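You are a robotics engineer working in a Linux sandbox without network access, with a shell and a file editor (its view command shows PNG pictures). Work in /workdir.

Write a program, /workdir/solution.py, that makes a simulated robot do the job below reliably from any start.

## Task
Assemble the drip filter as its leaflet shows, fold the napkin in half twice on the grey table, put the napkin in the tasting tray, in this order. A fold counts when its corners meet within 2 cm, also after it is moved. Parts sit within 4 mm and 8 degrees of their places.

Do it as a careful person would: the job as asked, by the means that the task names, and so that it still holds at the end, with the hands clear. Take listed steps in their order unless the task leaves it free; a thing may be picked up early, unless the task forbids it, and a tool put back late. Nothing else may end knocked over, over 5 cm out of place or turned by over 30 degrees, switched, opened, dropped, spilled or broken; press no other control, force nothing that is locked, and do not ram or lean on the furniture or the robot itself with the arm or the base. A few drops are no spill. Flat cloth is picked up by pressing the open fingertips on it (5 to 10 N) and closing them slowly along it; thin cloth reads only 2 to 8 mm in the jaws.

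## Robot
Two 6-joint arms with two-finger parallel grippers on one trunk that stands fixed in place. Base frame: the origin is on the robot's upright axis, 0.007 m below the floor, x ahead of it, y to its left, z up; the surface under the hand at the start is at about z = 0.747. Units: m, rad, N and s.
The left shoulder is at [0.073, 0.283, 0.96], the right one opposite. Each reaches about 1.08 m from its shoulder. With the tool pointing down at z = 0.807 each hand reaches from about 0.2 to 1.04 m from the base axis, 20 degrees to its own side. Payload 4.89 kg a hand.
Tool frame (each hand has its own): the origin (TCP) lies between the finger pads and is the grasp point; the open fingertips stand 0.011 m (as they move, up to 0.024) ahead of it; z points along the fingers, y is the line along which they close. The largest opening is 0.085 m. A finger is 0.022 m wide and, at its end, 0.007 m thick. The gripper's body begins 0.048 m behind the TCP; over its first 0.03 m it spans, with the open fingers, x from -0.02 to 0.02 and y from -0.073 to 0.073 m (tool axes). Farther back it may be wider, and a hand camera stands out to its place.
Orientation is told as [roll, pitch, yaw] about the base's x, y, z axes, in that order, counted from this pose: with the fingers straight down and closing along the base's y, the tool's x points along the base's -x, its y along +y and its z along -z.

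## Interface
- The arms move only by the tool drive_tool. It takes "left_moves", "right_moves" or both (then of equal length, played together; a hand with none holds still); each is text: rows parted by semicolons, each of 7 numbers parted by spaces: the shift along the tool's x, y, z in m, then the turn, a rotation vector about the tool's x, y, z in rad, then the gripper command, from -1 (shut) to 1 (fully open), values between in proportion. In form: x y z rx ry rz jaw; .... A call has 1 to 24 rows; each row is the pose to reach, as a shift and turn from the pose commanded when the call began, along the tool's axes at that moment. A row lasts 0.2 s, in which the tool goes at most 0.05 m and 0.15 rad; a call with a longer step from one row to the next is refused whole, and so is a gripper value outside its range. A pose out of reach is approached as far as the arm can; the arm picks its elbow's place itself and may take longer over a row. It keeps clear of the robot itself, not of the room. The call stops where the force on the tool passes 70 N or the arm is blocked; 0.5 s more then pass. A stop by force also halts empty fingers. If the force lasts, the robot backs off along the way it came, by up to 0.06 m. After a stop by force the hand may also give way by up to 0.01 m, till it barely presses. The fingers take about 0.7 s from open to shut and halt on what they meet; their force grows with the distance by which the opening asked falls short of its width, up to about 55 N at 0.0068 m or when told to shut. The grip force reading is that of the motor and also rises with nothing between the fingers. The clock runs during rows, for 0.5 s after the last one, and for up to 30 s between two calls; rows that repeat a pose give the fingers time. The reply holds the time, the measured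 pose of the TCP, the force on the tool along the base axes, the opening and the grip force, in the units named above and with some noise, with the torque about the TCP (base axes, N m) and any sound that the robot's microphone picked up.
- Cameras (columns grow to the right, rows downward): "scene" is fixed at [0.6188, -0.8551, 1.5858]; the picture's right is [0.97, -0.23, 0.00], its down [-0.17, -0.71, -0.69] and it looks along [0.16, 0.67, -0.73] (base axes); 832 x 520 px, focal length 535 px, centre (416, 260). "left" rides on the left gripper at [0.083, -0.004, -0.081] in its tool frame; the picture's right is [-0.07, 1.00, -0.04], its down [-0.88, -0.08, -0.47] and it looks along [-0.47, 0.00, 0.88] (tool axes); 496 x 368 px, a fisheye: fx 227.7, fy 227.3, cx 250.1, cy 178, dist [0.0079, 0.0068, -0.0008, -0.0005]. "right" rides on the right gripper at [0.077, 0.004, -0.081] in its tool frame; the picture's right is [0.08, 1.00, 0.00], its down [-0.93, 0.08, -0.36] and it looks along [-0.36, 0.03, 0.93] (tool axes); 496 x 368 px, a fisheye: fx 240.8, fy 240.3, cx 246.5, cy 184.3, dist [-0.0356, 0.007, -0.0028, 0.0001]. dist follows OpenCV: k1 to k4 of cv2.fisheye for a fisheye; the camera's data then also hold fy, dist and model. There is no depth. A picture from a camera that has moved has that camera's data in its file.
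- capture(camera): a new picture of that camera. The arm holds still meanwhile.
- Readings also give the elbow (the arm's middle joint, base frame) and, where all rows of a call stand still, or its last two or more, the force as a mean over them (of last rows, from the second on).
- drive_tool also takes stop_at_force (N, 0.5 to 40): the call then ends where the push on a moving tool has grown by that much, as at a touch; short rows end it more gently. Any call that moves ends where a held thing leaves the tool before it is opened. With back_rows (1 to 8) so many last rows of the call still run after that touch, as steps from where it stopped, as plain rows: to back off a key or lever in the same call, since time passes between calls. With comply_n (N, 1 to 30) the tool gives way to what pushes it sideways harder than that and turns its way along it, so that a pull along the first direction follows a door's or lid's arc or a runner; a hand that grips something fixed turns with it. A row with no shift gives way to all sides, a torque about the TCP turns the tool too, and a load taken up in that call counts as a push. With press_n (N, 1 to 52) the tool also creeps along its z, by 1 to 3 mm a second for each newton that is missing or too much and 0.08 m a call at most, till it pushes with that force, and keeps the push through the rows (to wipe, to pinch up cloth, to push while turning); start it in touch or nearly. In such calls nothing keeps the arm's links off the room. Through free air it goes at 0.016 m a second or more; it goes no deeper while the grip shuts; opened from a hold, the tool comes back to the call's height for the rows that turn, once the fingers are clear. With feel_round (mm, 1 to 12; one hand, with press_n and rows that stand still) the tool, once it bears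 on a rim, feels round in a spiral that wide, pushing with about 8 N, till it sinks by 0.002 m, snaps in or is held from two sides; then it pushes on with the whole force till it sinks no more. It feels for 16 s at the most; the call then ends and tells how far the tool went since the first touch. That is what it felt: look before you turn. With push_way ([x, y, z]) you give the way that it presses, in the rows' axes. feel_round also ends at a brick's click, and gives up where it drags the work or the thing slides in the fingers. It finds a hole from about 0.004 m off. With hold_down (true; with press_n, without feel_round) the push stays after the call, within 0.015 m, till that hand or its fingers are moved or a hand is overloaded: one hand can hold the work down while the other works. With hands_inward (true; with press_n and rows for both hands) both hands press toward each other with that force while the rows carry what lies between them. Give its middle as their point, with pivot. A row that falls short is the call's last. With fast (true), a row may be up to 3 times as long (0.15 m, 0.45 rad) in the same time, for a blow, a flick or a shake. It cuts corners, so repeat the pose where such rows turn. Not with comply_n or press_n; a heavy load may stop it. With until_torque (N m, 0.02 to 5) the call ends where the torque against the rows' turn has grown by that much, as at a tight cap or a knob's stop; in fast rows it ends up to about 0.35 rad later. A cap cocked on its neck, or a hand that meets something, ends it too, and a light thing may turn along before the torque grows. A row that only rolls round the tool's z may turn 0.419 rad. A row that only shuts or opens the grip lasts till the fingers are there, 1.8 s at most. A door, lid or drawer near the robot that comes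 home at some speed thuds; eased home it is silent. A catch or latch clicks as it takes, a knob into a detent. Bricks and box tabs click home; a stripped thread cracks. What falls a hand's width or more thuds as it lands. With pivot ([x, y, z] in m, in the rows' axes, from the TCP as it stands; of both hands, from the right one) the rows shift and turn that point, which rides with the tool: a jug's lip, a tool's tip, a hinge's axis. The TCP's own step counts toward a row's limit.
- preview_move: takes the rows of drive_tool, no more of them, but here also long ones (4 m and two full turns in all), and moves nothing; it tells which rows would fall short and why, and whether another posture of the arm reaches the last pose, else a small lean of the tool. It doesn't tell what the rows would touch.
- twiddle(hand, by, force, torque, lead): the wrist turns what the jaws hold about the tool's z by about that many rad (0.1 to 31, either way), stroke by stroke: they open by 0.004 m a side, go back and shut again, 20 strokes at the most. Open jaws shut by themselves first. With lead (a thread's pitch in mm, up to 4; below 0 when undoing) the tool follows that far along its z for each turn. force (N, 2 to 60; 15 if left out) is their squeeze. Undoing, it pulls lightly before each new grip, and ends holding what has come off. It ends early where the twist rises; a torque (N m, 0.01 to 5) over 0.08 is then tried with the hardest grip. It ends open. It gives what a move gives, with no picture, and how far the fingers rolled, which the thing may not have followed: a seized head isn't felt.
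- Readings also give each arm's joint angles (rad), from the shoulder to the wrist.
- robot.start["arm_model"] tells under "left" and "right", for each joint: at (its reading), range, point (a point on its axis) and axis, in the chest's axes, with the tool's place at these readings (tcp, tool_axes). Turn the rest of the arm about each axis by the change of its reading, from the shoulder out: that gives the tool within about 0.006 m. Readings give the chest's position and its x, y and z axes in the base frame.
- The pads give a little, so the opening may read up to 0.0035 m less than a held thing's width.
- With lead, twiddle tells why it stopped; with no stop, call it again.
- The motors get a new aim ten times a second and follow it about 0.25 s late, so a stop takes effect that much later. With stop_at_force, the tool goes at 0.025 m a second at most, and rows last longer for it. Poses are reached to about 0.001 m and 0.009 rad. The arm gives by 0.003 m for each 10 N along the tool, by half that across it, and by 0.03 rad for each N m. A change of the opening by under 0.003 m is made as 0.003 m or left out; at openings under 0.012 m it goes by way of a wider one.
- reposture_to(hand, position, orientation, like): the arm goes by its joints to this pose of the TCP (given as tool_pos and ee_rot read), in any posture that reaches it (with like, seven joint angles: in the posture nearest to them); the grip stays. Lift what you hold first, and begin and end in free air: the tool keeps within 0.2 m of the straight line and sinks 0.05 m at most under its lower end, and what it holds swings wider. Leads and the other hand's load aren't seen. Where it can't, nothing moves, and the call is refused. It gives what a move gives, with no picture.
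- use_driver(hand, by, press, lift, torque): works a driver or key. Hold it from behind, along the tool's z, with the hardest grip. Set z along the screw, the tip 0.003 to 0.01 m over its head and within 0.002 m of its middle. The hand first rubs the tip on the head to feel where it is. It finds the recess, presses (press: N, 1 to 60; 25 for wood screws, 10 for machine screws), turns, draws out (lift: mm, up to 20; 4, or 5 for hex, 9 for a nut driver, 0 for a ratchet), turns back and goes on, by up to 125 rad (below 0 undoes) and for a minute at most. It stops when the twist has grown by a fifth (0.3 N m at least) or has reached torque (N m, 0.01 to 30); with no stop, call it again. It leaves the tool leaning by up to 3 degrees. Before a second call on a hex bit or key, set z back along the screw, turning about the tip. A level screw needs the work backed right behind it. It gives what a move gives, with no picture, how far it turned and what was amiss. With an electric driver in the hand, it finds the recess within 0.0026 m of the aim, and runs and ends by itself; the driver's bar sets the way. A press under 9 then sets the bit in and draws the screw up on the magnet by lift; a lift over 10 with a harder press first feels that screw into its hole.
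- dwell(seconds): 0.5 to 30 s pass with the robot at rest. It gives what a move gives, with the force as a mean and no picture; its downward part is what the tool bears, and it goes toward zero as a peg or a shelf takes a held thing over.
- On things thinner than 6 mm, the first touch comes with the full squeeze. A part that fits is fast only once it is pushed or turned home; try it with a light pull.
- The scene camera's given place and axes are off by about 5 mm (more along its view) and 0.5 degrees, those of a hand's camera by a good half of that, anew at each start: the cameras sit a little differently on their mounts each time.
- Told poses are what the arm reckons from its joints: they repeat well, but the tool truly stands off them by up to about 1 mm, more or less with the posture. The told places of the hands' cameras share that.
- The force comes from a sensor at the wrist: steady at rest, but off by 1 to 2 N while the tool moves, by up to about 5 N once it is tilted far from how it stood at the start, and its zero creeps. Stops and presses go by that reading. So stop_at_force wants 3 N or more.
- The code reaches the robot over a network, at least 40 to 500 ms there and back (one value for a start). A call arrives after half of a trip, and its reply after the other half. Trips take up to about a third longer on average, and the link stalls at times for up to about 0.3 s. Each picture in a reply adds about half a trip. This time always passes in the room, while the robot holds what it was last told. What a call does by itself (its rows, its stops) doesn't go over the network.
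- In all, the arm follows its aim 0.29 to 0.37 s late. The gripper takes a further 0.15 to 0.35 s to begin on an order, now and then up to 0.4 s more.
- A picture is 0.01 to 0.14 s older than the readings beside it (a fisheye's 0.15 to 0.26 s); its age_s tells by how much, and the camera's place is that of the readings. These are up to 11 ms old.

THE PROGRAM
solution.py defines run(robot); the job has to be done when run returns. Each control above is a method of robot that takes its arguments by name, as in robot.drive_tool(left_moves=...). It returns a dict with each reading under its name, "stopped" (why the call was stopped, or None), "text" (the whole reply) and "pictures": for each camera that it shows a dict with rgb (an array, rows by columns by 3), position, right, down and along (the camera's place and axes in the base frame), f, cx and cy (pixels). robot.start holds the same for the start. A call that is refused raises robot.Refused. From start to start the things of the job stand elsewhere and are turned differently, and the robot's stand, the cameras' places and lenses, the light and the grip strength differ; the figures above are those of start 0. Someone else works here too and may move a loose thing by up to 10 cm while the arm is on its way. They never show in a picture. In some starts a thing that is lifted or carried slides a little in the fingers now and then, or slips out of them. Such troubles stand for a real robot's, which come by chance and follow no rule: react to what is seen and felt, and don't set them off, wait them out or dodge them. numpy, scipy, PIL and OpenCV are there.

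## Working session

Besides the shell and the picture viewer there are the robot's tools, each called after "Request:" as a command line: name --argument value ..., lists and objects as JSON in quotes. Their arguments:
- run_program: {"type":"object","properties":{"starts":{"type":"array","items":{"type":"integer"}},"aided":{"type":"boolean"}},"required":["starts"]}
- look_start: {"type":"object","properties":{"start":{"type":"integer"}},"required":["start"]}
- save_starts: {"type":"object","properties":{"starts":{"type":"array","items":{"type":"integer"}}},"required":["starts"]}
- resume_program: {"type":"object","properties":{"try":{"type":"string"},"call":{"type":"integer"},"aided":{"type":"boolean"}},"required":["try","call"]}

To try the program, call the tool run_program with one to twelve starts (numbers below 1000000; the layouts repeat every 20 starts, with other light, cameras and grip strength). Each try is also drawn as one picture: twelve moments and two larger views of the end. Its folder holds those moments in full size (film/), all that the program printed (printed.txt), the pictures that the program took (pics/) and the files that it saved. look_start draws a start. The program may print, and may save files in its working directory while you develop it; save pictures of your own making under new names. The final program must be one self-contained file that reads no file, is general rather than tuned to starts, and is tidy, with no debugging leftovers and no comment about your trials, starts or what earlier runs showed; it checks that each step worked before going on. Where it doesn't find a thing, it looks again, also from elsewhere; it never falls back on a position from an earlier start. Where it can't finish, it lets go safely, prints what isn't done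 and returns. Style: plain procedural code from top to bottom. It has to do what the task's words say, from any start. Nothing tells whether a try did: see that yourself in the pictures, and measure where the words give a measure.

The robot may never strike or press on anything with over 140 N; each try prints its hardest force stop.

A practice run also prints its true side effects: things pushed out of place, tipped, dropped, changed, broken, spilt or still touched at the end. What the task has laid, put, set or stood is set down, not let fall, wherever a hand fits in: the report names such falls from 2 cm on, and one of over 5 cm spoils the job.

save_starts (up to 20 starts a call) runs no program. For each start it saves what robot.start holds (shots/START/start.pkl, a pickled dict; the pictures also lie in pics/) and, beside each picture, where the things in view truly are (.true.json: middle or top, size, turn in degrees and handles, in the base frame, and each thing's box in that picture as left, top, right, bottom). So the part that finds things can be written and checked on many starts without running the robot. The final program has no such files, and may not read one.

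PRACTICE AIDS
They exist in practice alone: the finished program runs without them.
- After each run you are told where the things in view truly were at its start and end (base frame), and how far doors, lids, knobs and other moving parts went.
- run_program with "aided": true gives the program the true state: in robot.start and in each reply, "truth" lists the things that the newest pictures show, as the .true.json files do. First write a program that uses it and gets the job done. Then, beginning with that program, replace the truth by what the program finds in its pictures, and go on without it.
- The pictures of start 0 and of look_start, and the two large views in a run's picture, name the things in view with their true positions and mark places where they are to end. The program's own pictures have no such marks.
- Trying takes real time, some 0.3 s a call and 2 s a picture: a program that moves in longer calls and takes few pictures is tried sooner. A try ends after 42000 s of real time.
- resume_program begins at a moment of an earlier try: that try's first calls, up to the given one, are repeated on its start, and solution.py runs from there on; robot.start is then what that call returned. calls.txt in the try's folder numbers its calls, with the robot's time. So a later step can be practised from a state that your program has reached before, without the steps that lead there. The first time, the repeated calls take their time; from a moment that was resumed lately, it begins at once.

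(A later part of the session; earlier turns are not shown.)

```bash
cd /workdir && cat src/45_open.py src/47_fold.py src/50_main.py
```

```text
# ---------------------------------------------------------------- opening the napkin out

PINCH = 0.034  # how wide the fingers start when they pinch up cloth
LANE = -0.41  # the y along which the napkin is laid out


def has_cloth(hand):
    return world["jaws"][hand] == 0 and finger_gap(hand) > 0.0006


def pressing(x, y, yaw, gap):
    """The pose in which the upright fingers bear on the napkin there."""
    return tips_at(np.array([x, y, 0.002]), attitude(yaw), gap), attitude(yaw), gap


def can_press(hand, touch):
    place, axes, gap = pressing(*touch)
    return reaches(hand, place + 0.03 * UP, axes) and room_left(arm_balls(hand, place, axes, gap)) > 0.004


def slide(starts, ends):
    """Press the fingers lightly on the napkin and slide it along from one touch of each hand (x, y, yaw, gap) to another."""
    for hand, touch in starts.items():
        place, axes, gap = pressing(*touch)
        fly(hand, place + 0.025 * UP, axes, gap)
        feel_down(hand, place)
    count = max(length(np.subtract(ends[hand], starts[hand]) / (0.007, 0.007, 0.05, 0.005)) for hand in starts)
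    rows = {}
    for hand in starts:
        poses = [pressing(*touch) for touch in np.linspace(starts[hand], ends[hand], min(24, 3 + int(count)))]
        rows[hand] = [(place + UP * (tool_pose(hand)[0] - poses[0][0]), axes, gap) for place, axes, gap in poses]
    send_rows(rows, press_n=3.5)
    travel({hand: [(tool_pose(hand)[0] + 0.05 * UP, None, None)] for hand in starts})


def see_napkin():
    """A view of the whole napkin from above; if an edge of it hangs over the table's front, it is slid in first."""
    for view in [((0.16, -0.45), 0.36, 0.0)] * 2 + [((0.2, -0.4), 0.36, 1.5), ((0.16, -0.45), 0.36, 0.0)]:
        sheet = napkin_view(view_from("right", *view))
        points = sheet["grid"][sheet["cloth"]]
        brink = points[points[:, 0] < 0.004]
        if len(brink) * sheet["step"] ** 2 > 0.0004 and points[:, 0].max() < 0.34:
            print("slide in")  #dev
            depth = min(0.1, points[:, 0].max() / 2)
            slide(*(dict(right=(x, np.median(brink[:, 1]), 0, WIDE_OPEN)) for x in (depth, depth + 0.05)))
        elif sheet["area"] > 0.009:
            break
    need(sheet["area"] > 0.004, "the napkin isn't to be seen")
    return sheet


def pinch_place(sheet, tip, axes):
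    """The place nearest to a corner's tip where both open fingertips bear on cloth."""
    places = level_grid(tip - 0.07, tip + 0.07, 0.0015)[..., :2].reshape(-1, 2)
    across = unit(axes[:2, 1])
    soles = np.array([side * (PINCH / 2 + 0.008) * across + end * 0.008 * across[::-1] * (1, -1) for side in (1, -1) for end in (1, -1)])
    points = places[:, None] + soles
    off_cloth = (1 - read_off(sheet, "cloth", points)) * read_off(sheet, "seen", points) + (points[..., 0] < 0.003)
    return places[np.argmin(length(places - tip) + (off_cloth > 0.5).sum(1))]


def over_pinch(hand, xy, axes):
    """The pose from which the hand comes down for a pinch."""
    return pull_into_reach(hand, tips_at(at(xy, 0.09), axes), axes), axes, PINCH


def pinch_options(hand, sheet, corner, toward):
    """The best ways to pinch up a corner with the jaws about across this direction: cost, place and axes.

    A pinch leaves a crease, which curls the tip least if it runs along the corner's diagonal.
    """
    yaw = bearing(toward) + np.clip(wrap(bearing(corner["ways"].sum(0)) - bearing(toward)), -1, 1) * (corner["own"] > 0.25)
    options = []
    for turn in np.arange(-1.6, 1.7, 0.2):
        xy = pinch_place(sheet, corner["tip"], attitude(yaw + turn))
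        for lean in np.arange(-0.8, 0.9, 0.1):
            axes = attitude(yaw + turn, lean)
            if all(reaches(hand, tips_at(at(xy, z), axes), axes) for z in (0, 0.07)):
                if room_left(arm_balls(hand, tips_at(at(xy, 0.003), axes), axes, PINCH)) > 0.004:
                    options.append((lean ** 2 + 0.3 * abs(lean) + 0.5 * abs(turn), xy, axes))
    return sorted(options, key=first)[:40]


def pinch_balls(hand, xy, axes):
    """The arm's balls while it pinches there, and all that it sweeps through on its way from where it parks."""
    start, end = parked(hand), over_pinch(hand, xy, axes)
    way = [between(hand, start, end, share) for share in np.linspace(0.4, 1, 7)]
    poses = [(tips_at(at(xy, z), axes), axes, PINCH) for z in (0.02, 0.0, 0.06)]
    poses += [(pull_into_reach(hand, at(place, 0.125), frame), frame, gap) for place, frame, gap in way]
    balls = [arm_balls(hand, *pose) for pose in poses]
    return balls[0], np.vstack(balls)


def plan_pair(sheet, left, right):
    """The cost of pinching up these corners with the left and right hand, and each hand's corner and axes, in the order to go."""
    corners, options = dict(left=left, right=right), {}
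    for hand, corner in corners.items():
        options[hand] = [(cost, hand, axes, *pinch_balls(hand, xy, axes))
                         for cost, xy, axes in pinch_options(hand, sheet, corner, corners[other(hand)]["tip"] - corner["tip"])]
    for pair in sorted(product(options["right"], options["left"]), key=lambda pair: sum(map(first, pair))):
        for (cost, hand, axes, still, _), (next_cost, next_hand, next_axes, _, swept) in permutations(pair):
            if room_between(still, swept) > 0.015:
                return cost + next_cost, {hand: (corners[hand], axes), next_hand: (corners[next_hand], next_axes)}
    return np.inf, None


def pinch(hand, xy, axes):
    """Pinch up the cloth there and lift it a little; if it stays down, try wider and harder. Tells whether it is held."""
    for gap, force in ((PINCH, 8.5), (PINCH + 0.006, 10)):
        move(hand, tips_at(at(xy, 0.03), axes, gap), axes, gap)
        move(hand, tips_at(at(xy, 0.012), axes, gap))
        feel_down(hand, tips_at(at(xy, 0.001), axes, gap))
        place, now = tool_pose(hand)
        send_rows({hand: [(place, now, g) for g in np.linspace(gap, 0, 8)]}, press_n=force, push_way=list(-now[2]))
        move(hand, tips_at(at(xy, 0.02), axes), gap=0.0, step=0.005)
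        print(hand, "pinch", xy, "%.1f" % (1000 * finger_gap(hand)))  #dev
        if has_cloth(hand):
            return True
    return False


def pinch_corner(hand, sheet, corner, axes):
    """Pinch up a corner after a closer look, since the cloth may have shifted. Tells whether it is held."""
    world["pinched"].append(corner["tip"])
    xy = pinch_place(sheet, corner["tip"], axes)
    if not glide(hand, *over_pinch(hand, xy, axes)):
        print("held up")  #dev
        return False
    close = napkin_view(look(hand), xy - 0.13, xy + 0.13, 0.001)
    points = close["grid"][close["cloth"] & (length(close["grid"][..., :2] - corner["tip"]) < 0.06)][:, :2]
    if len(points) < 300:
        return False
    tip = points[np.argmin(points @ corner["ways"].sum(0))]
    print("closer", 1000 * (tip - corner["tip"]))  #dev
    return length(tip - corner["tip"]) < 0.055 and pinch(hand, pinch_place(close, tip, axes), axes)


def cloth_pose(hand, point, upright):
    """The pose with the shut fingertips at this point, tilted outward as far as the arm's reach asks."""
    hinge = at(heading(bearing(point - shoulder(hand)) - np.pi / 2), 0)
    for tilt in np.arange(0, 0.85, 0.04):
        axes = Rotation.from_rotvec(tilt * hinge).as_matrix() @ upright
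        if arm_shape(hand, tips_at(point, axes), axes)[1] > 0.015:
            break
    return pull_into_reach(hand, tips_at(point, axes), axes), axes, None


def edge_poses(hold, middle, turn=0.0):
    """The hands' poses with the held edge's middle there and turned by so much from along the table's front.

    The hold tells, for each hand, how far to the left of that middle it grips and its axes.
    """
    return {hand: cloth_pose(hand, middle + turned((0, aside, 0), turn), turned(axes, turn)) for hand, (aside, axes) in hold.items()}


def carry_edge(hold, stages, **options):
    """Take the edge through stages of (middle, turn) if any hand has it. Tells whether all hands still hold it."""
    poses = [edge_poses(hold, *stage) for stage in stages]
    if any(map(has_cloth, hold)):
        travel({hand: [pose[hand] for pose in poses] for hand in hold}, **options)
    return all(map(has_cloth, hold))


def drop_cloth(hands):
    """Lower what these hands hold to the table, open them and rise."""
    travel({hand: [(tool_pose(hand)[0] - UP * max(fingertips(hand)[2] - 0.015, 0) * has_cloth(hand), None, None)] for hand in hands})
    travel({hand: [(None, None, 0.015), (None, None, 0.03)] for hand in hands})
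    travel({hand: [(pull_into_reach(hand, tool_pose(hand)[0] + 0.09 * UP, tool_pose(hand)[1]), None, None)] for hand in hands}, step=0.02)


def lift_corners():
    """Lift the two pinched corners over the table's front and draw them taut. Tells the hold and its width."""
    left, right = map(fingertips, HANDS)
    middle, width, turn = (left + right) / 2, length(left - right), wrap(bearing(right - left) + np.pi / 2)
    twist = {hand: np.clip(wrap(bearing(SIDE[hand] * tool_pose(hand)[1][:, 1]) - turn), -1.2, 1.2) for hand in HANDS}

    def hold(apart):
        return {hand: (SIDE[hand] * apart / 2 - max(apart / 2 - 0.135, 0),
                       attitude(-SIDE[hand] * np.pi / 2, 0.3 * (apart < 0.21)) @ turned(np.eye(3), -twist[hand])) for hand in HANDS}

    goal, ways = np.array([0.05, LANE, 0.33]), {hand: [] for hand in HANDS}
    slack = np.clip(width - 0.18, 0.012, 0.07)
    for (share, z), hand in product(((0, 0.12), (0.25, 0.2), (0.5, 0.26), (0.75, 0.3), (1, 0.33)), HANDS):
        axes = between(hand, (*tool_pose(hand), 0), (*edge_poses(hold(width - slack), goal)[hand][:2], 0), share)[1]
        point = at(middle + share * (goal - middle), z) + turned((0, SIDE[hand] * (width - slack * min(0.5 + share, 1)) / 2, 0), turn * (1 - share))
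        ways[hand].append(cloth_pose(hand, point, axes))
    travel(ways, step=0.035)
    if carry_edge(hold(width - slack), [(goal,)]):
        carry_edge(hold(0.4), [(goal,)], stop_at_force=3, step=0.012)
        print("stretch %.3f -> %.3f" % (width, length(fingertips("left") - fingertips("right"))))  #dev
        width = min(length(fingertips("left") - fingertips("right")) - 0.015, 0.355)
    return hold(width), width


def drape(hold, hanging):
    """Draw the hanging cloth over the table's front edge, which smooths it, till its lower end lies on the top."""
    far = next((x for x in np.arange(min(hanging, 0.36), 0.15, -0.01) if all(
        pose[1][:, 2] @ hold[hand][1][:, 2] > 0.85 and room_left(arm_balls(hand, *pose[:2], 0.03)) > 0.01
        for z in (0.015, 0.15) for hand, pose in edge_poses(hold, (x, LANE, z)).items())), 0.15)
    end = (far, LANE, min(0.035 + (hanging - far) / 0.55, 0.25))
    carry_edge(hold, [((x, LANE, z),) for x, z in ((-0.05, 0.33), (-0.05, 0.12), (0.04, 0.05))])
    return carry_edge(hold, [((far - 0.04, LANE, 0.035),), (end,)], step=0.028)


def drag_across(hand):
    """Let the cloth hang from one corner and lay it across the top. It stays over the table, since one grip may slip."""
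    park(other(hand))
    start, end = LANE - 0.16 * SIDE[hand], LANE + 0.2 * SIDE[hand]
    far = next((x for x in np.arange(0.28, 0.15, -0.01) if can_press(hand, (x + 0.02, end, 0, PINCH))), 0.15)
    move(hand, *cloth_pose(hand, at(fingertips(hand), max(fingertips(hand)[2], 0.2)), tool_pose(hand)[1]))
    carry_edge({hand: (0.0, attitude(0))}, [((0.1, start, 0.42),), ((0.05 + far / 2, LANE, 0.2),), ((far, end, 0.035),)], step=0.03)


def worth(corner):
    """How likely a corner of the outline is one of the napkin's own (sharp ones mostly are), less for each pinch there so far."""
    tries = sum(length(tip - corner["tip"]) < 0.025 for tip in world["pinched"][-6:])
    return np.clip(max(corner["own"], 2 * corner["ways"][0] @ corner["ways"][1]), 0.22, 0.85) * 0.6 ** tries


def pair_worth(a, b, round_trip):
    """How likely two corners of the outline lie on one edge of the napkin, and best at its ends."""
    chord, arc = length(a["tip"] - b["tip"]), round_trip / 2 - abs(abs(b["run"] - a["run"]) - round_trip / 2)
    if not 0.14 < chord < 0.35:
        return 0.0
    if arc < chord + 0.05:
        return worth(a) * worth(b) * (0.7 + chord / 0.3 * (arc < chord + 0.02))
    if min(a["own"], b["own"]) > 0.6:
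        return worth(a) * worth(b) * (0.8 if a["stripe"] != b["stripe"] else 0.1)
    return worth(a) * worth(b) * 0.4 * (arc < 0.4)


def choose_corners(sheet, sideways):
    """Each hand's corner and axes: for two corners that seem to end one edge (a side edge, if asked), else for the most likely one."""
    corners, round_trip = [c for c in find_corners(sheet) if c["tip"][0] > 0], 0.001 * len(outline(sheet))
    pairs = [(pair_worth(a, b, round_trip), (a, b)) for a, b in permutations(corners, 2)
             if (-0.4 if sideways else -1) <= unit(b["tip"] - a["tip"])[1] < 0.4]
    options = [(0.0, None)]
    for merit, pair in sorted(pairs, key=first)[-5:]:
        cost, plan = plan_pair(sheet, *pair)
        options.append((merit / (1 + 0.2 * cost), plan))
    for corner, hand in product(sorted(corners, key=worth)[-4:], HANDS):
        for cost, _, axes in pinch_options(hand, sheet, corner, np.array([1, -0.5 * SIDE[hand]]))[:1]:
            options.append(((0.08 - 0.04 * SIDE[hand]) * worth(corner) / (1 + 0.2 * cost), {hand: (corner, axes)}))
    merit, plan = max(options, key=first)
    need(plan, "no corner of the napkin is in reach")
    print("area %.3f merit %.2f" % (sheet["area"], merit), *["%s %s %.2f" % (h[0], c["tip"], c["own"]) for h, (c, _) in plan.items()])  #dev
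    return plan


def lay_out(sheet, plan):
    """Lift the napkin by one or two corners and lay it down again, more open than it was."""
    park(other(next(iter(plan))))
    if all(pinch_corner(hand, sheet, *plan[hand]) for hand in plan):
        hold, width = lift_corners() if len(plan) == 2 else (None, 0.0)
        holding = list(filter(has_cloth, plan))
        if len(holding) == 2:
            drape(hold, np.hypot(0.31, max(0.28 - width, 0)))
        elif holding:
            work_fingers(other(*holding), WIDE_OPEN if len(plan) == 1 else PINCH)
            drag_across(*holding)
    drop_cloth([hand for hand in plan if world["jaws"][hand] < 0.08] or plan)

# ---------------------------------------------------------------- folding the napkin

# A pinch from above gathers the cloth and lifts only its top layer. So to fold and carry the napkin,
# an edge is slid out over the table's front and gripped by its faces, one finger above the other.
GRIP_LANE = -0.36
GRIP_LINE = -0.002  # the fingertips' x in that grip
GRIP_TILT = 1.0
OVERHANGS = (0.019, 0.023, 0.026)  # by the number of folds; any more would hang straight down
SLACK = 0.98  # the hands carry an edge a little closer together than they gripped it
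INSET = 0.02  # how far from its ends an edge is gripped for a fold


def tilted(axes, tilt, turn=0.0):
    """These axes tilted by so much from straight down toward the table's back, and then turned."""
    return Rotation.from_euler("yz", [-tilt, turn]).as_matrix() @ axes


def edge_hold(hand, aside, splay=0.0):
    """How a hand holds an edge this far left of its middle, with the fingers turned by the splay."""
    return aside, tilted(tilted(attitude(-SIDE[hand] * np.pi / 2), GRIP_TILT, splay), -GRIP_TILT)


def lower_finger_at(point, axes, gap):
    """The pose in which the lower finger's pad ends at this point."""
    return point - axes[:, 2] * tips_ahead(gap) + axes[:, 1] * np.sign(axes[2, 1]) * gap / 2, axes, gap


def edge_turn(edge):
    """How far an edge, given by its left and right end, is turned from along the table's front."""
    return wrap(bearing(edge[1] - edge[0]) + np.pi / 2)


def corner_touches(edge):
    """Where the hands press on the two corners at this edge."""
    turn = edge_turn(edge)
    return {hand: (*(end + 0.054 * heading(turn - 0.73 * SIDE[hand])), turn, 0.02) for hand, end in zip(HANDS, edge)}


def close_look(hand, xy):
    """A picture with the hand's camera close above this place."""
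    fly(hand, pull_into_reach(hand, at(xy + (0.08, 0), 0.08), attitude(0)), attitude(0), WIDE_OPEN)
    return look(hand)


def slide_out_by_corners(edge, side, overhang):
    """Slide the limp, open napkin's edge out over the table's front, a hand on each corner. Tells its length, or None."""
    if not all(can_press(*touch) for touch in corner_touches(edge).items()):
        return None
    right, left = (napkin_view(close_look(hand, end), end - 0.13, end + 0.13, 0.001) for hand, end in zip(HANDS[::-1], edge[::-1]))
    ends, width, straight = near_edge(left, right)
    if not straight or width < side - 0.01 or length(ends - edge).max() > 0.025:
        return None
    slide(corner_touches(ends), corner_touches(np.array([(-overhang, GRIP_LANE + side * width / 2) for side in (1, -1)])))
    return width


def slide_edge(edge, x, behind):
    """Slide the folded napkin, pressed this far behind an edge, till that edge lies along the table's front at this x."""
    turn = edge_turn(edge)
    place, axes, _ = pressing(*(edge.mean(0) + behind * heading(turn)), 0, WIDE_OPEN)
    start = pull_into_reach("right", place, axes)
    end = (x + behind, GRIP_LANE, 0) + turned(start - place, -turn)
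    slide(dict(right=(*start[:2], 0, WIDE_OPEN)), dict(right=(*end[:2], -1.06 * turn, WIDE_OPEN)))


def slide_out(edge, behind, overhang):
    """Slide the folded napkin's edge near to the table's front and, after a close look, out over it. Tells its length, or None."""
    slide_edge(edge, 0.02, behind)
    sheet = napkin_view(view_from("right", (0.07, GRIP_LANE), 0.14, 0.0), (-0.01, -0.65), (0.2, -0.1), 0.001)
    ends, width, _ = near_edge(sheet, sheet, "vertex")
    if abs(width - length(edge[1] - edge[0])) > 0.025 or length(ends.mean(0) - (0.02, GRIP_LANE)) > 0.05:
        return None
    slide_edge(ends, -overhang, 0.06)
    return width


def grip_line(axes):
    """How near to the table's front the middle of the lower fingertip may come."""
    return GRIP_LINE - 0.011 * abs(tilted(axes, GRIP_TILT)[0, 0])


def grip_edge(hold, overhang):
    """Come up under the overhanging edge, shut the fingers on it and lift. Tells whether it is held."""
    def poses(stages):
        return {hand: [lower_finger_at((grip_line(axes) + x, GRIP_LANE + aside, z), tilted(axes, GRIP_TILT), gap)
                       for x, z, gap in stages] for hand, (aside, axes) in hold.items()}

    below = -overhang - 0.007
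    for hand, (pose,) in poses([(below, 0.05, 0.06)]).items():
        fly(hand, *pose)
    travel(poses([(below, below, 0.06)]), step=0.03)
    travel(poses([(0, below, 0.06), (0, 0.002, 0.05)]), step=0.008)
    travel(poses([(0, 0.003, gap) for gap in np.linspace(0.045, 0, 10)]))
    print("shut", [finger_gap(hand) for hand in hold])  #dev
    if not all(map(has_cloth, hold)):
        for hand in hold: snap("shut %.4f" % finger_gap(hand), hand, True, True)  #dev
        travel(poses([(0, 0.003, 0.015), (0, 0.003, 0.03), (below, 0.003, 0.03)]), step=0.01)
        return False
    travel({hand: [cloth_pose(hand, np.array([x, GRIP_LANE + SLACK * aside, z]), tilted(axes, tilt))
                   for x, z, tilt in ((0.01, 0.05, 0.95), (0.06, 0.19, 0.45))] for hand, (aside, axes) in hold.items()}, step=0.028)
    return True


def lay_flat(hold, hanging):
    return carry_edge(hold, [((0.04, LANE, 0.33),)]) & drape(hold, hanging)


def trailing_edge(hold, width, hanging, folds, leeway):
    """Drape the held napkin and tell where the held edge has to go; if the free end isn't neat, lay the napkin flat again."""
    if lay_flat(hold, hanging) and carry_edge(hold, [((0.23, LANE, 0.12),), ((0.16, LANE, 0.11),)], step=0.02):
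        sheets = [napkin_view(look(hand), (-0.02, -0.68), (0.2, -0.15), 0.001) for hand in HANDS]
        ends, seen_width, straight = near_edge(*sheets, "vertex" if folds else "tip")
        if straight and max(abs(seen_width - width), 0.7 * np.ptp(ends[:, 0])) < leeway:
            # In the second fold all four corners come to lie at the right end, so that end counts more.
            return ends + folds * np.array([-0.004, 0.001 + 0.35 * (width - seen_width)])
        lay_flat(hold, hanging)
    return None


def lay_edge_on(ends, hold, overhang):
    """Lay the held edge onto these corners and draw the lower fingers out from under it."""
    turn = edge_turn(ends)
    travel({hand: [cloth_pose(hand, at(ends.mean(0), z) + turned((overhang + grip_line(axes) + short, aside, 0), turn), tilted(axes, tilt, turn))
                   for short, z, tilt in ((0.095, 0.1, 0.5), (0.025, 0.05, 0.9), (0.005, 0.02, 0.9), (0.005, 0.008, 0.9))]
            for hand, (aside, axes) in hold.items()}, step=0.012)
    travel({hand: [lower_finger_at(fingertips(hand) + at(-back * heading(turn), back / 10), tool_pose(hand)[1], gap)
                   for back, gap in ((0, 0.008), (0, 0.016), (0, 0.025), (overhang + 0.015, 0.025))] for hand in hold}, step=0.01)


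def fold_over(width, folds, side, leeway):
    """Lift the napkin by its overhanging edge, lay its other end on the table and the edge onto that. Tells whether it came to that."""
    overhang, aside = OVERHANGS[folds], width / 2 - INSET
    hold = dict(right=edge_hold("right", -aside), left=edge_hold("left", aside, -0.3 * (aside < 0.1)))
    slack = {hand: (SLACK * aside, axes) for hand, (aside, axes) in hold.items()}
    ends = trailing_edge(slack, width, side - overhang + 0.035, folds, leeway) if grip_edge(hold, overhang) else None
    if ends is not None:
        lay_edge_on(ends, slack, overhang)
    drop_cloth(hold)
    return ends is not None


def put_in_tray(corners, side):
    """Carry the folded napkin by its open edge and lay it in the tray. Tells whether it lies there, still folded."""
    hand, overhang, aside = "right", OVERHANGS[2], -0.032
    close_look(hand, corners[1])  #dev
    fly(hand, at(corners[1] + (0.129, 0.097), 0.06), attitude(-np.pi / 4)); look(hand)  #dev
    look_for_tray()
    middle, yaw, size = world["tray"]
    if not slide_out(corners[:2], 0.065, overhang):
        return False
    if grip_edge({hand: edge_hold(hand, aside)}, overhang) and has_cloth(hand):
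        home = GRIP_LINE + overhang + 0.006 - length(corners[2] - corners[1]) / 2
        stages = ((size / 2 + 0.02, 0.2, 0.5), (size / 2 + 0.02, 0.15, 0.5), (0.03, 0.07, 0.75), (home + 0.005, 0.04, 0.75), (home, 0.016, 0.75))
        travel({hand: [cloth_pose(hand, at(middle, z) + turned((ahead, aside, 0), yaw), tilted(attitude(np.pi / 2), tilt, yaw))
                       for ahead, z, tilt in stages]}, step=0.02)
    place, axes = tool_pose(hand)
    move(hand, place + 0.008 * UP, gap=0.022)
    move(hand, place + 0.01 * UP - 0.07 * axes[:, 2], step=0.01)
    sheet = napkin_view(look_for_tray())
    corners = rectangle(sheet, side / 2, side / 2) if sheet["area"] > 0.004 else None
    return corners is not None and tray_margin(corners).min() > 0.004


def serve_napkin():
    """Lay the napkin open, fold it twice and put it in the tray; whenever it isn't as neat as it should be, begin anew."""
    world["things"].pop("napkin", None)
    folds = side = tries = 0
    for _ in range(45):
        sheet = see_napkin()
        corners = rectangle(sheet, side / 2, side / folds) if folds else None
        if corners is None or tray_margin(corners).max() > 0:
            edge, side, straight = near_edge(sheet, sheet)
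            flat = straight and sheet["area"] > 0.062
            whole = flat and side > (by_stripes := side_length(sheet, edge)) - 0.02
            if whole and tries < 5 and (width := slide_out_by_corners(edge, by_stripes, OVERHANGS[0])):
                folds, tries = int(fold_over(width, 0, side, 0.007 + 0.003 * tries)), tries + 1
            else:
                turn_over = whole and plan_pair(sheet, square_corner(sheet, 0.75 * np.pi), square_corner(sheet, -0.75 * np.pi))[1]
                lay_out(sheet, turn_over or choose_corners(sheet, sideways=flat and not whole))
                folds = tries = 0
        elif folds == 1:
            if width := slide_out(corners[:2], side / 2, OVERHANGS[1]):
                folds += fold_over(width, 1, side, 0.02)
        elif put_in_tray(corners, side):
            return
    need(False, "the napkin won't lie neatly")


# ---------------------------------------------------------------- the job

def withdraw(hand):
    """Set down whatever the hand still holds, let go and draw the hand back."""
    if finger_gap(hand) > world["jaws"][hand] + 0.0008 and world["jaws"][hand] < 0.08:
        move(hand, tips_at(at(fingertips(hand), 0.003), tool_pose(hand)[1], finger_gap(hand)), stop_at_force=4)
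        work_fingers(hand, min(finger_gap(hand) + 0.015, WIDE_OPEN))
        move(hand, tool_pose(hand)[0] + 0.06 * UP, step=0.02)
    park(hand)


def attempt(step, *arguments):
    """Run a step. Tells whether it went through, and prints why if it didn't."""
    try:
        step(*arguments)
    except (RuntimeError, world["robot"].Refused) as complaint:
        print("Giving up:", complaint)
        return False
    return True


def run(robot):
    start = robot.start
    world.clear()
    world.update(robot=robot, reply=start, origin=np.array([0, 0, 0.745]), axes=np.eye(3), scale=1.0, wood=0.22,
                 jaws={hand: start[hand + "_finger_gap"] for hand in HANDS},
                 shoulders={hand: np.add(start["arm_model"][hand]["point"][0], start["chest position"]) for hand in HANDS},
                 mounts={hand: np.zeros(6) for hand in HANDS}, things={}, feet={}, stacked=[], missed=[], pinched=[],
                 leaflet=(np.array([0.42, 0.0]), np.array([1.0, 0.0])), tray=(np.zeros(2), 0.0, 0.0))
    if not (attempt(survey) and attempt(assemble)):
        print("Not done: the filter isn't assembled, and the napkin is neither folded nor in the tray.")
    elif not attempt(serve_napkin):
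        print("Not done: the napkin doesn't lie folded in the tray.")
    for hand in HANDS:
        attempt(withdraw, hand)
```

```bash
cd /workdir && cat src/00_head.py src/10_motion.py src/40_napkin.py
```

```text
"""Build the drip filter, fold the napkin twice, lay it in the tray.

Once the grey table is found, all places are in its frame: the origin is its front left corner,
x goes into its depth, y to the left (so the top lies at negative y) and z up from the top.
"""
from itertools import permutations, product

import cv2
import numpy as np
from scipy.ndimage import gaussian_filter1d, maximum_filter1d
from scipy.optimize import least_squares
from scipy.spatial.transform import Rotation

HANDS = ("left", "right")
SIDE = dict(left=1, right=-1)
UP = np.array([0.0, 0.0, 1.0])
FINGERS_DOWN = np.diag([-1.0, 1.0, -1.0])
WIDE_OPEN = 0.085

world = {}  # the robot, its newest readings and what has been found out so far


def need(condition, complaint):
    """Give up the job with this complaint unless the condition holds."""
    if not condition:
        raise RuntimeError(complaint)


def length(v):
    return np.linalg.norm(v, axis=-1)


def unit(v):
    return np.asarray(v, float) / np.maximum(length(v), 1e-9)[..., None]


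def at(xy, z):
    return np.array([xy[0], xy[1], z], float)


def heading(angle):
    return np.stack([np.cos(angle), np.sin(angle)], -1)


def bearing(v):
    return np.arctan2(v[1], v[0])


def wrap(angle):
    return (angle + np.pi) % (2 * np.pi) - np.pi


def turned(axes, angle):
    return Rotation.from_euler("z", angle).as_matrix() @ axes


def first(items):
    return items[0]


# ---------------------------------------------------------------- the arms

def to_table(point):
    return (np.asarray(point, float) - world["origin"]) @ world["axes"]


def tool_pose(hand):
    reply = world["reply"]
    turn = Rotation.from_euler("xyz", reply[hand + "_ee_rot"]).as_matrix() @ FINGERS_DOWN
    return to_table(reply[hand + "_tool_pos"]), world["axes"].T @ turn


def finger_gap(hand):
    return world["reply"][hand + "_finger_gap"]


def attitude(yaw, lean=0.0):
    """Tool axes with level jaws; the fingers lean toward the yaw, the camera rides behind them."""
    return Rotation.from_euler("yz", [-lean, yaw]).as_matrix() @ FINGERS_DOWN


def tips_ahead(gap):
    """How far the fingertips stand ahead of the TCP at this opening."""
    return np.sqrt(0.057 ** 2 - (gap / 2 - 0.005) ** 2) - 0.0325


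def fingertips(hand):
    place, axes = tool_pose(hand)
    return place + axes[:, 2] * tips_ahead(finger_gap(hand))


def tips_at(point, axes, gap=0.0):
    """The TCP's place with the lowest edge of the fingertips at this point."""
    return point - axes[:, 2] * tips_ahead(gap) + UP * (0.011 * abs(axes[2, 0]) + (gap / 2 + 0.007) * abs(axes[2, 1]))


def shoulder(hand):
    return to_table(world["shoulders"][hand])


def arm_shape(hand, place, axes):
    """The arm's wrist, knuckle, forearm end and elbow, its spare reach and its last joint's angle."""
    side, root = SIDE[hand], shoulder(hand)
    wrist = place - 0.242 * axes[:, 2]
    swing = bearing(wrist - root) + side * np.arcsin(min(1.0, 0.134 / length((wrist - root)[:2])))
    across = at(heading(swing + np.pi / 2), 0)
    link = unit(np.cross(across, axes[:, 2])) * -1
    knuckle = wrist - 0.1 * link
    forearm = knuckle + side * 0.134 * across
    span = length(forearm - root)
    line = (forearm - root) / span
    along = min(0.425, (0.425 ** 2 - 0.392 ** 2 + span ** 2) / (2 * span))
    elbow = root + along * line + np.sqrt(0.425 ** 2 - along ** 2) * np.cross(line, across)
    spin = np.arctan2(np.cross(link, axes[:, 0]) @ axes[:, 2], -link @ axes[:, 0])
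    return (wrist, knuckle, forearm, elbow), 0.817 - span, spin


def reaches(hand, place, axes):
    _, spare, spin = arm_shape(hand, place, axes)
    return spare > 0.012 and abs(spin) < 2.95


def arm_balls(hand, place, axes, gap):
    """Rows of centre and radius of balls that cover the hand, its camera and the forearm."""
    local = [(0, 0, -0.09, 0.042), (0, 0, -0.14, 0.045), (0, 0, -0.19, 0.045),
             (0.088, 0, -0.095, 0.034), (-0.055, 0, -0.13, 0.035)]
    for side in (1, -1):
        local += [(0, side * (gap / 2 + 0.002), tips_ahead(gap) - 0.011, 0.011),
                  (0, side * (gap / 2 + 0.011), -0.02, 0.016), (0, side * (gap / 4 + 0.033), -0.055, 0.022)]
    local = np.array(local)
    (wrist, knuckle, forearm, elbow), _, _ = arm_shape(hand, place, axes)
    arm = [(*wrist, 0.06), (*knuckle, 0.055), (*(knuckle + forearm) / 2, 0.045), (*forearm, 0.055)]
    arm += [(*(forearm + t * (elbow - forearm)), 0.05) for t in (0.2, 0.4, 0.6, 0.8)]
    return np.vstack([np.c_[place + local[:, :3] @ axes.T, local[:, 3]], arm])


def room_beside(balls, xy, radius, top):
    """The least distance from these balls to an upright cylinder on the table."""
    return np.min(np.hypot(np.maximum(length(balls[:, :2] - xy) - radius, 0), np.maximum(balls[:, 2] - top, 0))
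                  - balls[:, 3])


def room_left(balls, ignore=()):
    """The least distance from these balls to the things on the table, the leaflet and the next table's things."""
    x, y, z, radii = balls.T
    foot, inward = world["leaflet"]
    gaps = [np.hypot(np.maximum(0.02 - y, 0), np.maximum(z - 0.07, 0)),
            np.hypot(np.maximum(0.22 - y, 0), np.maximum(z - 0.16, 0)) + np.maximum(0.15 - x, 0),
            np.max([0.35 * z - 0.94 * (balls[:, :2] - foot) @ inward, z - 0.3, -0.63 - y], 0),
            np.where(radii > 0.03, z, 1.0)]
    return min([np.min(gaps - radii)] + [room_beside(balls, *thing) for name, thing in world["things"].items()
                                         if name not in ignore])


def room_between(a, b):
    """The least distance between two sets of balls."""
    return np.min(length(a[:, None, :3] - b[:, :3]) - a[:, 3:] - b[:, 3])


def send_rows(rows, **options):
    """Drive the hands through rows of (place, axes, gap)."""
    moves = {}
    for hand, poses in rows.items():
        origin, frame = tool_pose(hand)
        moves[hand + "_moves"] = "; ".join(
            " ".join("%.5f" % v for v in (*((place - origin) @ frame),
                                          *Rotation.from_matrix(frame.T @ axes).as_rotvec(),
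                                          np.clip(2 * gap / WIDE_OPEN - 1, -1, 1)))
            for place, axes, gap in poses)
        world["jaws"][hand] = poses[-1][2]
    world["reply"] = world["robot"].drive_tool(**moves, **options)
    return world["reply"]["stopped"]


def within_a_row(hand, place, axes):
    return length(place - tool_pose(hand)[0]) < 0.049 and Rotation.from_matrix(axes.T @ tool_pose(hand)[1]).magnitude() < 0.149


def between(hand, start, end, share):
    """The pose this share of the way; the last joint turns the way round that its range allows."""
    place = start[0] + share * (end[0] - start[0])
    z = unit(start[1][:, 2] + share * (end[1][:, 2] - start[1][:, 2]))
    x = unit(start[1][:, 0] - z * (z @ start[1][:, 0]))
    axes = np.stack([x, np.cross(z, x), z], 1)
    spin = (1 - share) * arm_shape(hand, *start[:2])[2] + share * arm_shape(hand, *end[:2])[2]
    axes = axes @ Rotation.from_euler("z", arm_shape(hand, place, axes)[2] - spin).as_matrix()
    return place, axes, start[2] + share * (end[2] - start[2])


def travel(ways, step=0.045, **options):
    """Move the hands together through their lists of (place, axes, gap); None keeps a value."""
    now = {hand: (*tool_pose(hand), world["jaws"][hand]) for hand in ways}
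    rows = {hand: [] for hand in ways}
    for stage in zip(*ways.values()):
        goal = {hand: [old if new is None else new for old, new in zip(now[hand], pose)]
                for hand, pose in zip(ways, stage)}
        count = 1
        for hand in ways:
            turn = np.hypot(length(goal[hand][1][:, 2] - now[hand][1][:, 2]) * 1.2,
                            arm_shape(hand, *goal[hand][:2])[2] - arm_shape(hand, *now[hand][:2])[2])
            shift = length(goal[hand][0] - now[hand][0])
            count = max(count, int(np.ceil(max(shift / step, (turn + 2.5 * shift) / 0.135))))
        for hand in ways:
            rows[hand] += [between(hand, now[hand], goal[hand], (i + 1) / count) for i in range(count)]
        now = goal
    total = len(rows[hand])
    for chunk in np.array_split(np.arange(total), -(-total // 22)):
        if not all(within_a_row(hand, *rows[hand][chunk[0]][:2]) for hand in ways):
            return "it fell behind"
        stopped = send_rows({hand: [rows[hand][i] for i in chunk] for hand in ways}, **options)
        if stopped:
            return stopped
    return None


def move(hand, place=None, axes=None, gap=None, **options):
    return travel({hand: [(place, axes, gap)]}, **options)


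def feel_down(hand, place):
    """Sink till something is touched at or up to 5 mm under this place. Tells how far above it that was."""
    for _ in range(3):
        before = tool_pose(hand)[0][2]
        move(hand, place - 0.005 * UP, stop_at_force=3.5, step=0.003)
        height = tool_pose(hand)[0][2]
        if height < place[2] + 0.0015 or height > before - 0.0006:
            break
    return height - place[2]


def work_fingers(hand, gap):
    """Open or close to this gap while the fingertips stay where they are."""
    place, axes = tool_pose(hand)
    now = finger_gap(hand)
    gaps = np.linspace(now, gap, max(2, int(abs(gap - now) / 0.004) + 1))[1:]
    send_rows({hand: [(place + axes[:, 2] * (tips_ahead(now) - tips_ahead(g)), axes, g) for g in gaps]})


def pull_into_reach(hand, place, axes):
    """The place, drawn toward the shoulder as far as the arm needs."""
    place = np.array(place, float)
    while arm_shape(hand, place, axes)[1] < 0.015:
        place[:2] += 0.005 * unit((shoulder(hand) - place)[:2])
    return place


def glide(hand, place, axes, gap=None, load=np.zeros((0, 4))):
    """Go to a pose over everything in between, and tell whether the hand got there.

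    A load (balls in the tool frame) is carried slowly and low.
    """
    start, end = (*tool_pose(hand), world["jaws"][hand]), (place, axes, world["jaws"][hand] if gap is None else gap)
    count = 2 + int(length((place - start[0])[:2]) / 0.02 + length(axes[:, 0] - start[1][:, 0]) / 0.2)
    poses = [between(hand, start, end, share) for share in np.linspace(0, 1, count)]
    lowest = max(min(start[0][2], place[2]), 0 if len(load) or count < 4 else 0.125)
    heights = []
    for xy, frame, jaws in poses:
        options = []
        for height in np.arange(lowest, max(lowest + 0.01, 0.3), 0.012):
            point = pull_into_reach(hand, at(xy, height), frame)
            room = room_left(np.vstack([arm_balls(hand, point, frame, jaws), np.c_[point + load[:, :3] @ frame.T, load[:, 3]]]))
            options.append((room - 0.1 * height, height))
            if room > (0.006 if len(load) else 0.015):
                break
        heights.append(max(options)[1])
    heights = maximum_filter1d([start[0][2], *heights, place[2]], 3)[1:-1]
    heights = np.minimum(np.maximum.accumulate(heights), np.maximum.accumulate(heights[::-1])[::-1])
    way = [(pull_into_reach(hand, at(xy, height), frame), frame, jaws) for (xy, frame, jaws), height in zip(poses, heights)]
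    bends = [pose for pose, bend in zip(way, np.r_[1, np.diff(heights, 2), 1]) if bend]
    travel({hand: bends + [end]}, step=0.028 if len(load) else 0.045)
    return length(tool_pose(hand)[0] - place) < 0.02


def fly(hand, place, axes, gap=None):
    need(glide(hand, place, axes, gap), "the %s arm was held up: %s" % (hand, world["reply"]["stopped"]))


def parked(hand):
    """The hand's pose beside the table's front, out of the other one's way."""
    return to_table(world["shoulders"][hand] * (1, 1.15, 1) + (0.4, 0, 0.1)), world["axes"].T @ attitude(0), WIDE_OPEN


def park(hand):
    if length(tool_pose(hand)[0] - parked(hand)[0]) > 0.02:
        fly(hand, *parked(hand))


def other(hand):
    return HANDS[hand == "left"]


# ---------------------------------------------------------------- seeing the napkin

def napkin_view(picture, low=(-0.02, -0.94), high=(0.5, -0.05), step=0.0015):
    """The napkin on a level grid: where it lies, how bright its stripes are there, and what is in view."""
    grid = level_grid(low, high, step, 0.007)
    view, seen = tint_view(picture, grid)
    seen &= grid[..., 0] > 0
    red = blur(view @ (1, -1, 0), 0.8)
    on_wood = tray_margin(grid[..., :2]) > -0.02
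    core = seen & (red > np.where(on_wood, world["wood"] + 0.2, 0.36))
    core = largest_patch(morph(morph(core, cv2.MORPH_CLOSE, int(0.018 / step) | 1), cv2.MORPH_OPEN, 5))
    level = np.median(red[core]) if core.any() else 1.0
    body = seen & (red > np.where(on_wood, 0.73, 0.5) * level) & morph(core, cv2.MORPH_DILATE, int(0.012 / step) | 1)
    cloth = largest_patch(morph(body, cv2.MORPH_CLOSE, int(0.024 / step) | 1))
    green = np.where(cloth, view[..., 1], np.median(view[..., 1][core]) if core.any() else 0)
    stripes = cv2.morphologyEx(blur(green, 0.8), cv2.MORPH_TOPHAT, np.ones((int(0.02 / step),) * 2))
    seen[[0, -1]] = seen[:, [0, -1]] = False
    return dict(grid=grid, step=step, cloth=cloth, area=cloth.sum() * step ** 2, seen=seen,
                stripes=stripes * np.clip(1 - red / level, 0, 1))


def read_off(sheet, layer, points):
    """A layer of a napkin view at these points of the table."""
    return sample(np.float32(sheet[layer]), ((points - sheet["grid"][0, 0, :2]) / sheet["step"])[..., ::-1])


def outline(sheet):
    """The napkin's outline as points 1 mm apart."""
    rim = max(cv2.findContours(np.uint8(sheet["cloth"]), cv2.RETR_EXTERNAL, cv2.CHAIN_APPROX_NONE)[0], key=len)[:, 0]
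    points = gaussian_filter1d(sheet["grid"][rim[:, 1], rim[:, 0], :2], 1.0, 0, mode="wrap")
    run = np.r_[0, np.cumsum(length(np.diff(points, axis=0)))]
    return np.stack([np.interp(np.arange(0, run[-1], 0.001), run, points[:, k]) for k in (0, 1)], 1)


def find_corners(sheet):
    """The outline's corners in turn: tip, the two sides' directions, and how much each looks like one of the napkin's own.

    Those are square, and a stripe runs beside one of their sides, a sixth of the napkin's length away.
    """
    points, corners = outline(sheet), []
    sharpness = (unit(np.roll(points, 25, 0) - points) * unit(np.roll(points, -25, 0) - points)).sum(1)
    for i in np.flatnonzero((sharpness > -0.75) & (sharpness == maximum_filter1d(sharpness, 41, mode="wrap"))):
        sides = [points[(i + way * np.arange(6, 42)) % len(points)] for way in (-1, 1)]
        ways = np.array([unit(side[18:].mean(0) - side[:18].mean(0)) for side in sides])
        if np.linalg.det(ways) > -0.2 or read_off(sheet, "seen", points[i] + 0.008 * ROUND[::6, :2]).min() < 1:
            continue
        tip = sides[0].mean(0) + ways[0] * np.linalg.solve(ways.T, sides[1].mean(0) - sides[0].mean(0))[0]
        tip = tip if length(tip - points[i]) < 0.008 else points[i]
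        marks = []
        for across, along in (ways, ways[::-1]):
            patch = tip + np.arange(0.01, 0.09, 0.001)[:, None, None] * across + np.arange(0.006, 0.045, 0.003)[:, None] * along
            stripes = np.minimum(read_off(sheet, "stripes", patch) / 0.25, 1)
            marks.append(stripes[34:52].max(0).mean() - stripes[:27].max(0).mean() - 0.5 * stripes[60:].max(0).mean())
        square = np.exp(-(ways[0] @ ways[1] / 0.4) ** 2)
        corners.append(dict(tip=tip, ways=ways, run=0.001 * i, own=square * (0.3 + 0.7 * max(*marks, 0)), stripe=np.argmax(marks)))
    return corners


def square_corner(sheet, outward):
    """Where the outline sticks out farthest this way, the right angle that best fits it there, and how well that does."""
    points = outline(sheet)
    clear = read_off(sheet, "seen", points[:, None] + 0.004 * ROUND[::9, :2]).min(1)
    points = points[clear == clear.max()]
    tip = points[np.argmax(points @ heading(outward))]
    points = points[length(points - tip) < 0.09]

    def misfit(values):
        return ((points - values[:2]) @ heading(values[2] + np.pi * np.array([0.75, -0.75])).T).min(1)

    fit = least_squares(misfit, (*tip, outward), loss="soft_l1", f_scale=0.001, x_scale=(1, 1, 20))
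    return dict(tip=tip + 0.0015 * heading(outward), vertex=fit.x[:2],
                ways=heading(fit.x[2] + np.pi * np.array([0.75, -0.75])), own=np.mean(abs(fit.fun) < 0.005))


def side_length(sheet, edge):
    """The square napkin's side: three times the spacing of its stripes, which run along or across this edge."""
    matches, near = 0, abs((sheet["grid"][..., :2] - edge[0]) @ heading(bearing(edge[1] - edge[0]) + np.pi / 2)) < 0.19
    for way in heading(bearing(edge[1] - edge[0]) + np.array([0, np.pi / 2])):
        profile = np.histogram(sheet["grid"][..., :2] @ way, 2000, (-1, 1), weights=sheet["stripes"] * near)[0]
        profile = gaussian_filter1d(profile, 3) - gaussian_filter1d(profile, 20)
        matches += np.array([profile[lag:] @ profile[:-lag] for lag in range(85, 130)])
    print("side %.3f" % (0.003 * (85 + matches.argmax())))  #dev
    return 0.003 * (85 + matches.argmax())


def near_edge(left_sheet, right_sheet, end="tip"):
    """The ends of the napkin's near edge, each from its own view, its length, and whether it is straight and square.

    An open napkin's edge ends at its corners' tips; where layers lie on each other, the fitted vertex is steadier.
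    """
    if min(left_sheet["area"], right_sheet["area"]) < 0.004:
        return None, 0.0, False
    left, right = square_corner(left_sheet, 0.75 * np.pi), square_corner(right_sheet, -0.75 * np.pi)
    line = right[end] - left[end]
    straight = min(left["ways"][0] @ unit(line), -right["ways"][1] @ unit(line))
    bulge = max(np.max((outline(sheet) - left[end]) @ heading(bearing(line) - np.pi / 2)) for sheet in (left_sheet, right_sheet))
    print("edge %.3f straight %.3f own %.2f %.2f" % (length(line), straight, left["own"], right["own"]), left[end], right[end], "bulge %.3f" % bulge, "blunt %.3f" % max(length(c["tip"] - c["vertex"]) for c in (left, right)))  #dev
    return np.array([left[end], right[end]]), length(line), straight > 0.975 and bulge < 0.025 and min(left["own"], right["own"]) > 0.7


def rectangle(sheet, width, depth):
    """The napkin's corners if it is a rectangle of about this size; the first two end its near or left short side."""
    angle = np.radians(cv2.minAreaRect(np.float32(outline(sheet)))[2])
    for turn in sorted(wrap(angle + np.pi / 2 * np.arange(4)), key=lambda turn: abs(turn + 0.5))[:2]:
        corners = np.array([square_corner(sheet, turn + way * np.pi)["vertex"] for way in (0.75, -0.75, -0.25, 0.25)])
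        sides = length(corners - np.roll(corners, -1, 0))
        print("sides", sides, "of %.3f %.3f area %.2f" % (width, depth, sheet["area"] / (width * depth)))  #dev
        tucked = depth > width and sides[1::2].mean() / 2 - sides[::2].mean() > 0.014
        if abs(sides - (width, depth, width, depth)).max() < 0.025 and 0.92 < sheet["area"] / (width * depth) < 1.2 and not tucked:
            return corners
    return None
```

```bash
cd /workdir && python3 dev/res.py 044 | sed 's/high\[\([^]]\{0,30\}\)[^]]*\]/high[\1]/' | cut -c1-260; tail -25 runs/044_start102/trace.txt | cut -c1-260; cat dev/ft.sh; cat dev/ed.py
```

```text
100 1600s LLLLLLLLLLLLLFFT lost['lift_corners', 'carry_edge', 'carry_edge'] search0 miss0 high[0.2 0.6 0.2 0.4 0.7] cpu 71 | off 1 tilt 0 dz -1 -0 -0 0 0 1 | spread 11 tray [-1. -7.]
101 3363s LLLLLLLLLLLLLLLLFLLLLLLLLLLLFFFT lost[] search0 miss0 high[-0.2 0.6 -0.5 0.9 1.3] cpu 111 | off 1 tilt 0 dz 0 -0 1 1 2 1 | spread 34 tray [-3. -5.]
102 3014s LLLLLLLLLLLLLLLLLLLLLLLLLLLLLFL lost['lift_corners'] search0 miss0 high[0.3 -0.4 0.5 1.2 0.4] cpu 116 | off 1 tilt 0 dz -1 -0 -1 -1 -0 0 | spread 436 tray [-25. 396.] Giving up: the left arm was held up: None Giving up: the left arm was held up: None
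103 915s LLLFFT lost['press'] search2 miss0 high[-0.1 0.3 0.4 0.4 0.5] cpu 40 | off 1 tilt 0 dz -0 0 1 0 1 0 | spread 6 tray [-2. -6.]
104 1329s LLLLLFFFT lost[] search4 miss0 high[-0.2 0.1 0.4 0.7 0.6] cpu 64 | off 1 tilt 0 dz -1 -1 -1 -0 1 -0 | spread 14 tray [-0. -6.]
105 1088s LFFFFFT lost['plate'] search1 miss0 high[0.6 -0.1 20.6 20.7 24.0 20.8 0] cpu 27 | off 1 tilt 0 dz -1 -0 -1 0 0 0 | spread 13 tray [-2. -7.]
106 1961s LFFTLLLLLLLLLLLLLFFFT lost['lift_corners'] search0 miss0 high[0.0 0.0 0.5 0.7 0.6] cpu 67 | off 2 tilt 0 dz 0 -0 1 1 1 -0 | spread 11 tray [-1. -7.]
107 1249s LLLLLLLLFFT lost['lift_corners', 'lift_corners'] search1 miss0 high[2.2 2.2 1.9 2.3 2.4 2.3 2.2 2.] cpu 55 | off 2 tilt 0 dz -1 -0 0 -0 0 0 | spread 13 tray [  3. -13.]
108 2104s LLLLLLLLLLLLLLLLLFFT lost['lift_corners'] search1 miss0 high[0.2 -0.7 0.0 0.5 0.4] cpu 77 | off 2 tilt 0 dz -1 0 -0 -0 -0 0 | spread 6 tray [ 4. -8.]
109 1358s LLLLFFFFFT lost[] search0 miss0 high[-0.0 -0.1 0.3 0.3 0.2] cpu 34 | off 2 tilt 0 dz 0 0 1 1 1 0 | spread 10 tray [-4. -5.]
110 1322s LLLFFFT lost['glass', 'plate', 'plate', 'carry_edge'] search5 miss0 high[0.2 0.2 0.7 1.1 0.2] cpu 59 | off 2 tilt 0 dz 0 -0 -0 0 1 1 | spread 12 tray [-1. -9.]
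111 1060s LFLFFFFT lost['plate', 'lid'] search2 miss0 high[-0.1 0.2 0.3 0.1 0.3] cpu 33 | off 1 tilt 0 dz -1 0 -0 1 -0 0 | spread 9 tray [-1. -7.]
1056 2987s pinch<pinch_corner<<genexpr> R [ 0.0603 -0.2839  0.0638] g0.0333 F[-0.5, 0.9, -0.7] C[[381, -552, -1], [87, -557, 1], [44, -275, -1], [336, -254, 26]] 
1057 2988s feel_down<pinch<pinch_corner R [ 0.0602 -0.2836  0.0622] g0.0333 F[0.0, 0.6, -1.2] C[[381, -552, -1], [87, -557, 1], [44, -275, -1], [336, -254, 26]] 
1058 2989s feel_down<pinch<pinch_corner R [ 0.0603 -0.2836  0.0622] g0.0333 F[0.0, 0.8, -1.0] C[[381, -552, -1], [87, -557, 1], [44, -275, -1], [336, -254, 26]] 
1059 2990s pinch<pinch_corner<<genexpr> R [ 0.0603 -0.2839  0.061 ] g0.0333 F[-0.9, 0.6, -0.9] C[[381, -552, -1], [87, -557, 1], [44, -275, -1], [336, -254, 26]] 
1060 2991s pinch<pinch_corner<<genexpr> R [ 0.0611 -0.2836  0.0593] g0.0000 F[-1.1, -0.5, -0.6] C[[381, -552, -1], [87, -557, 1], [44, -275, -1], [336, -254, 26]] 
  # right pinch [ 0.0633 -0.2801] 0.0
1061 2993s pinch<pinch_corner<<genexpr> R [ 0.061  -0.2831  0.0593] g0.0399 F[-0.1, -0.1, -1.2] C[[381, -552, -1], [87, -557, 1], [44, -275, -1], [336, -254, 26]] 
1062 2994s pinch<pinch_corner<<genexpr> R [ 0.061  -0.2831  0.0593] g0.0399 F[-0.6, -0.3, -1.1] C[[381, -552, -1], [87, -557, 1], [44, -275, -1], [336, -254, 26]] 
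1063 2995s feel_down<pinch<pinch_corner R [ 0.0612 -0.2829  0.0582] g0.0399 F[-1.1, -0.3, -1.0] C[[381, -552, -1], [87, -557, 1], [44, -275, -1], [336, -254, 26]] 
1064 2996s feel_down<pinch<pinch_corner R [ 0.0612 -0.2829  0.0582] g0.0399 F[-1.2, -0.2, -1.3] C[[381, -552, -1], [87, -557, 1], [44, -275, -1], [336, -254, 26]] 
1065 2997s pinch<pinch_corner<<genexpr> R [ 0.0611 -0.2829  0.0572] g0.0399 F[-0.6, -0.3, -1.2] C[[381, -552, -1], [87, -557, 1], [44, -275, -1], [336, -254, 26]] 
1066 2999s pinch<pinch_corner<<genexpr> R [ 0.061  -0.2829  0.0571] g0.0000 F[-0.6, -0.4, -1.4] C[[381, -552, -1], [87, -557, 1], [44, -275, -1], [336, -254, 26]] 
  # right pinch [ 0.0633 -0.2801] 0.0
1067 3000s drop_cloth<lay_out<wrapped L [ 0.3102 -0.2624  0.0382] g0.0017 F[0.3, -0.6, -0.5] R [ 0.0611 -0.2829  0.0571] g0.0000 F[-0.3, -0.3, -1.6] C[[381, -552, -1], [87, -557, 1], [44, -275, -1], [336, -254, 24]] 
1068 3002s drop_cloth<lay_out<wrapped L [ 0.3101 -0.2625  0.0382] g0.0300 F[0.2, -0.5, -0.5] R [ 0.061  -0.2829  0.0571] g0.0300 F[-0.6, -0.5, -1.1] C[[381, -552, -1], [87, -557, 1], [44, -275, -1], [338, -232, 10]] 
1069 3003s drop_cloth<lay_out<wrapped L [ 0.3092 -0.2623  0.1276] g0.0297 F[-0.5, -1.5, -1.5] R [ 0.0608 -0.2828  0.1471] g0.0300 F[-1.6, 0.0, -1.7] C[[381, -552, -1], [87, -557, 1], [44, -275, -1], [339, -233, 10]] 
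1070 3005s glide<fly<park L [ 0.3091 -0.2615  0.1281] g0.0327 F[0.0, -1.4, -1.2] C[[381, -552, -1], [87, -557, 1], [44, -275, -1], [339, -233, 10]] 
  # Giving up: the left arm was held up: None
  # Not done: the napkin doesn't lie folded in the tray.
1071 3007s glide<fly<park L [ 0.3086 -0.2616  0.128 ] g0.0627 F[0.2, -1.3, -0.8] C[[381, -552, -1], [87, -557, 1], [44, -275, -1], [339, -233, 10]] 
  # Giving up: the left arm was held up: None
1072 3011s glide<fly<park R [-0.1156 -0.5782  0.147 ] g0.0627 F[-0.7, 0.2, -1.3] C[[381, -552, -1], [87, -557, 1], [44, -275, -1], [339, -233, 10]] 
1073 3014s glide<fly<park R [-0.2384 -0.7839  0.3096] g0.0842 F[-0.8, -0.3, -2.2] C[[381, -552, -1], [87, -557, 1], [44, -275, -1], [339, -233, 10]] 
MARK end 1073 [[381, -552, -1], [87, -557, 1], [44, -275, -1], [339, -233, 10]]
cpu 116
# bash dev/ft.sh NNN_startK markA markB [grep] : compact trace between marks
sed -n "/MARK $2 /,/MARK $3 /p" /workdir/runs/$1/trace.txt | grep -v " pic \|fly<\|drop_cloth" | grep "${4:-.}" | sed 's/ F\[[^]]*\]//g; s/<[a-z_<]*//; s/  */ /g; s/0\.\([0-9][0-9][0-9]\)[0-9] /.\1 /g; s/0\././g; s/, /,/g; s/stopped in.*force on the tool changed.*/touch/; s/^\([0-9]*\) [0-9]*s/\1/' | cut -c1-220
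def sub(path, old, new):
    s=open(path).read(); assert s.count(old)==1,(path,old[:40],s.count(old)); open(path,'w').write(s.replace(old,new))
def cut(path, start, end, new):
    s=open(path).read(); i=s.index(start); j=s.index(end,i) if end else len(s); open(path,'w').write(s[:i]+new+s[j:])
H,M,V,A,N,O,F,J=['/workdir/src/'+n+'.py' for n in '00_head 10_motion 20_vision 30_assembly 40_napkin 45_open 47_fold 50_main'.split()]
```

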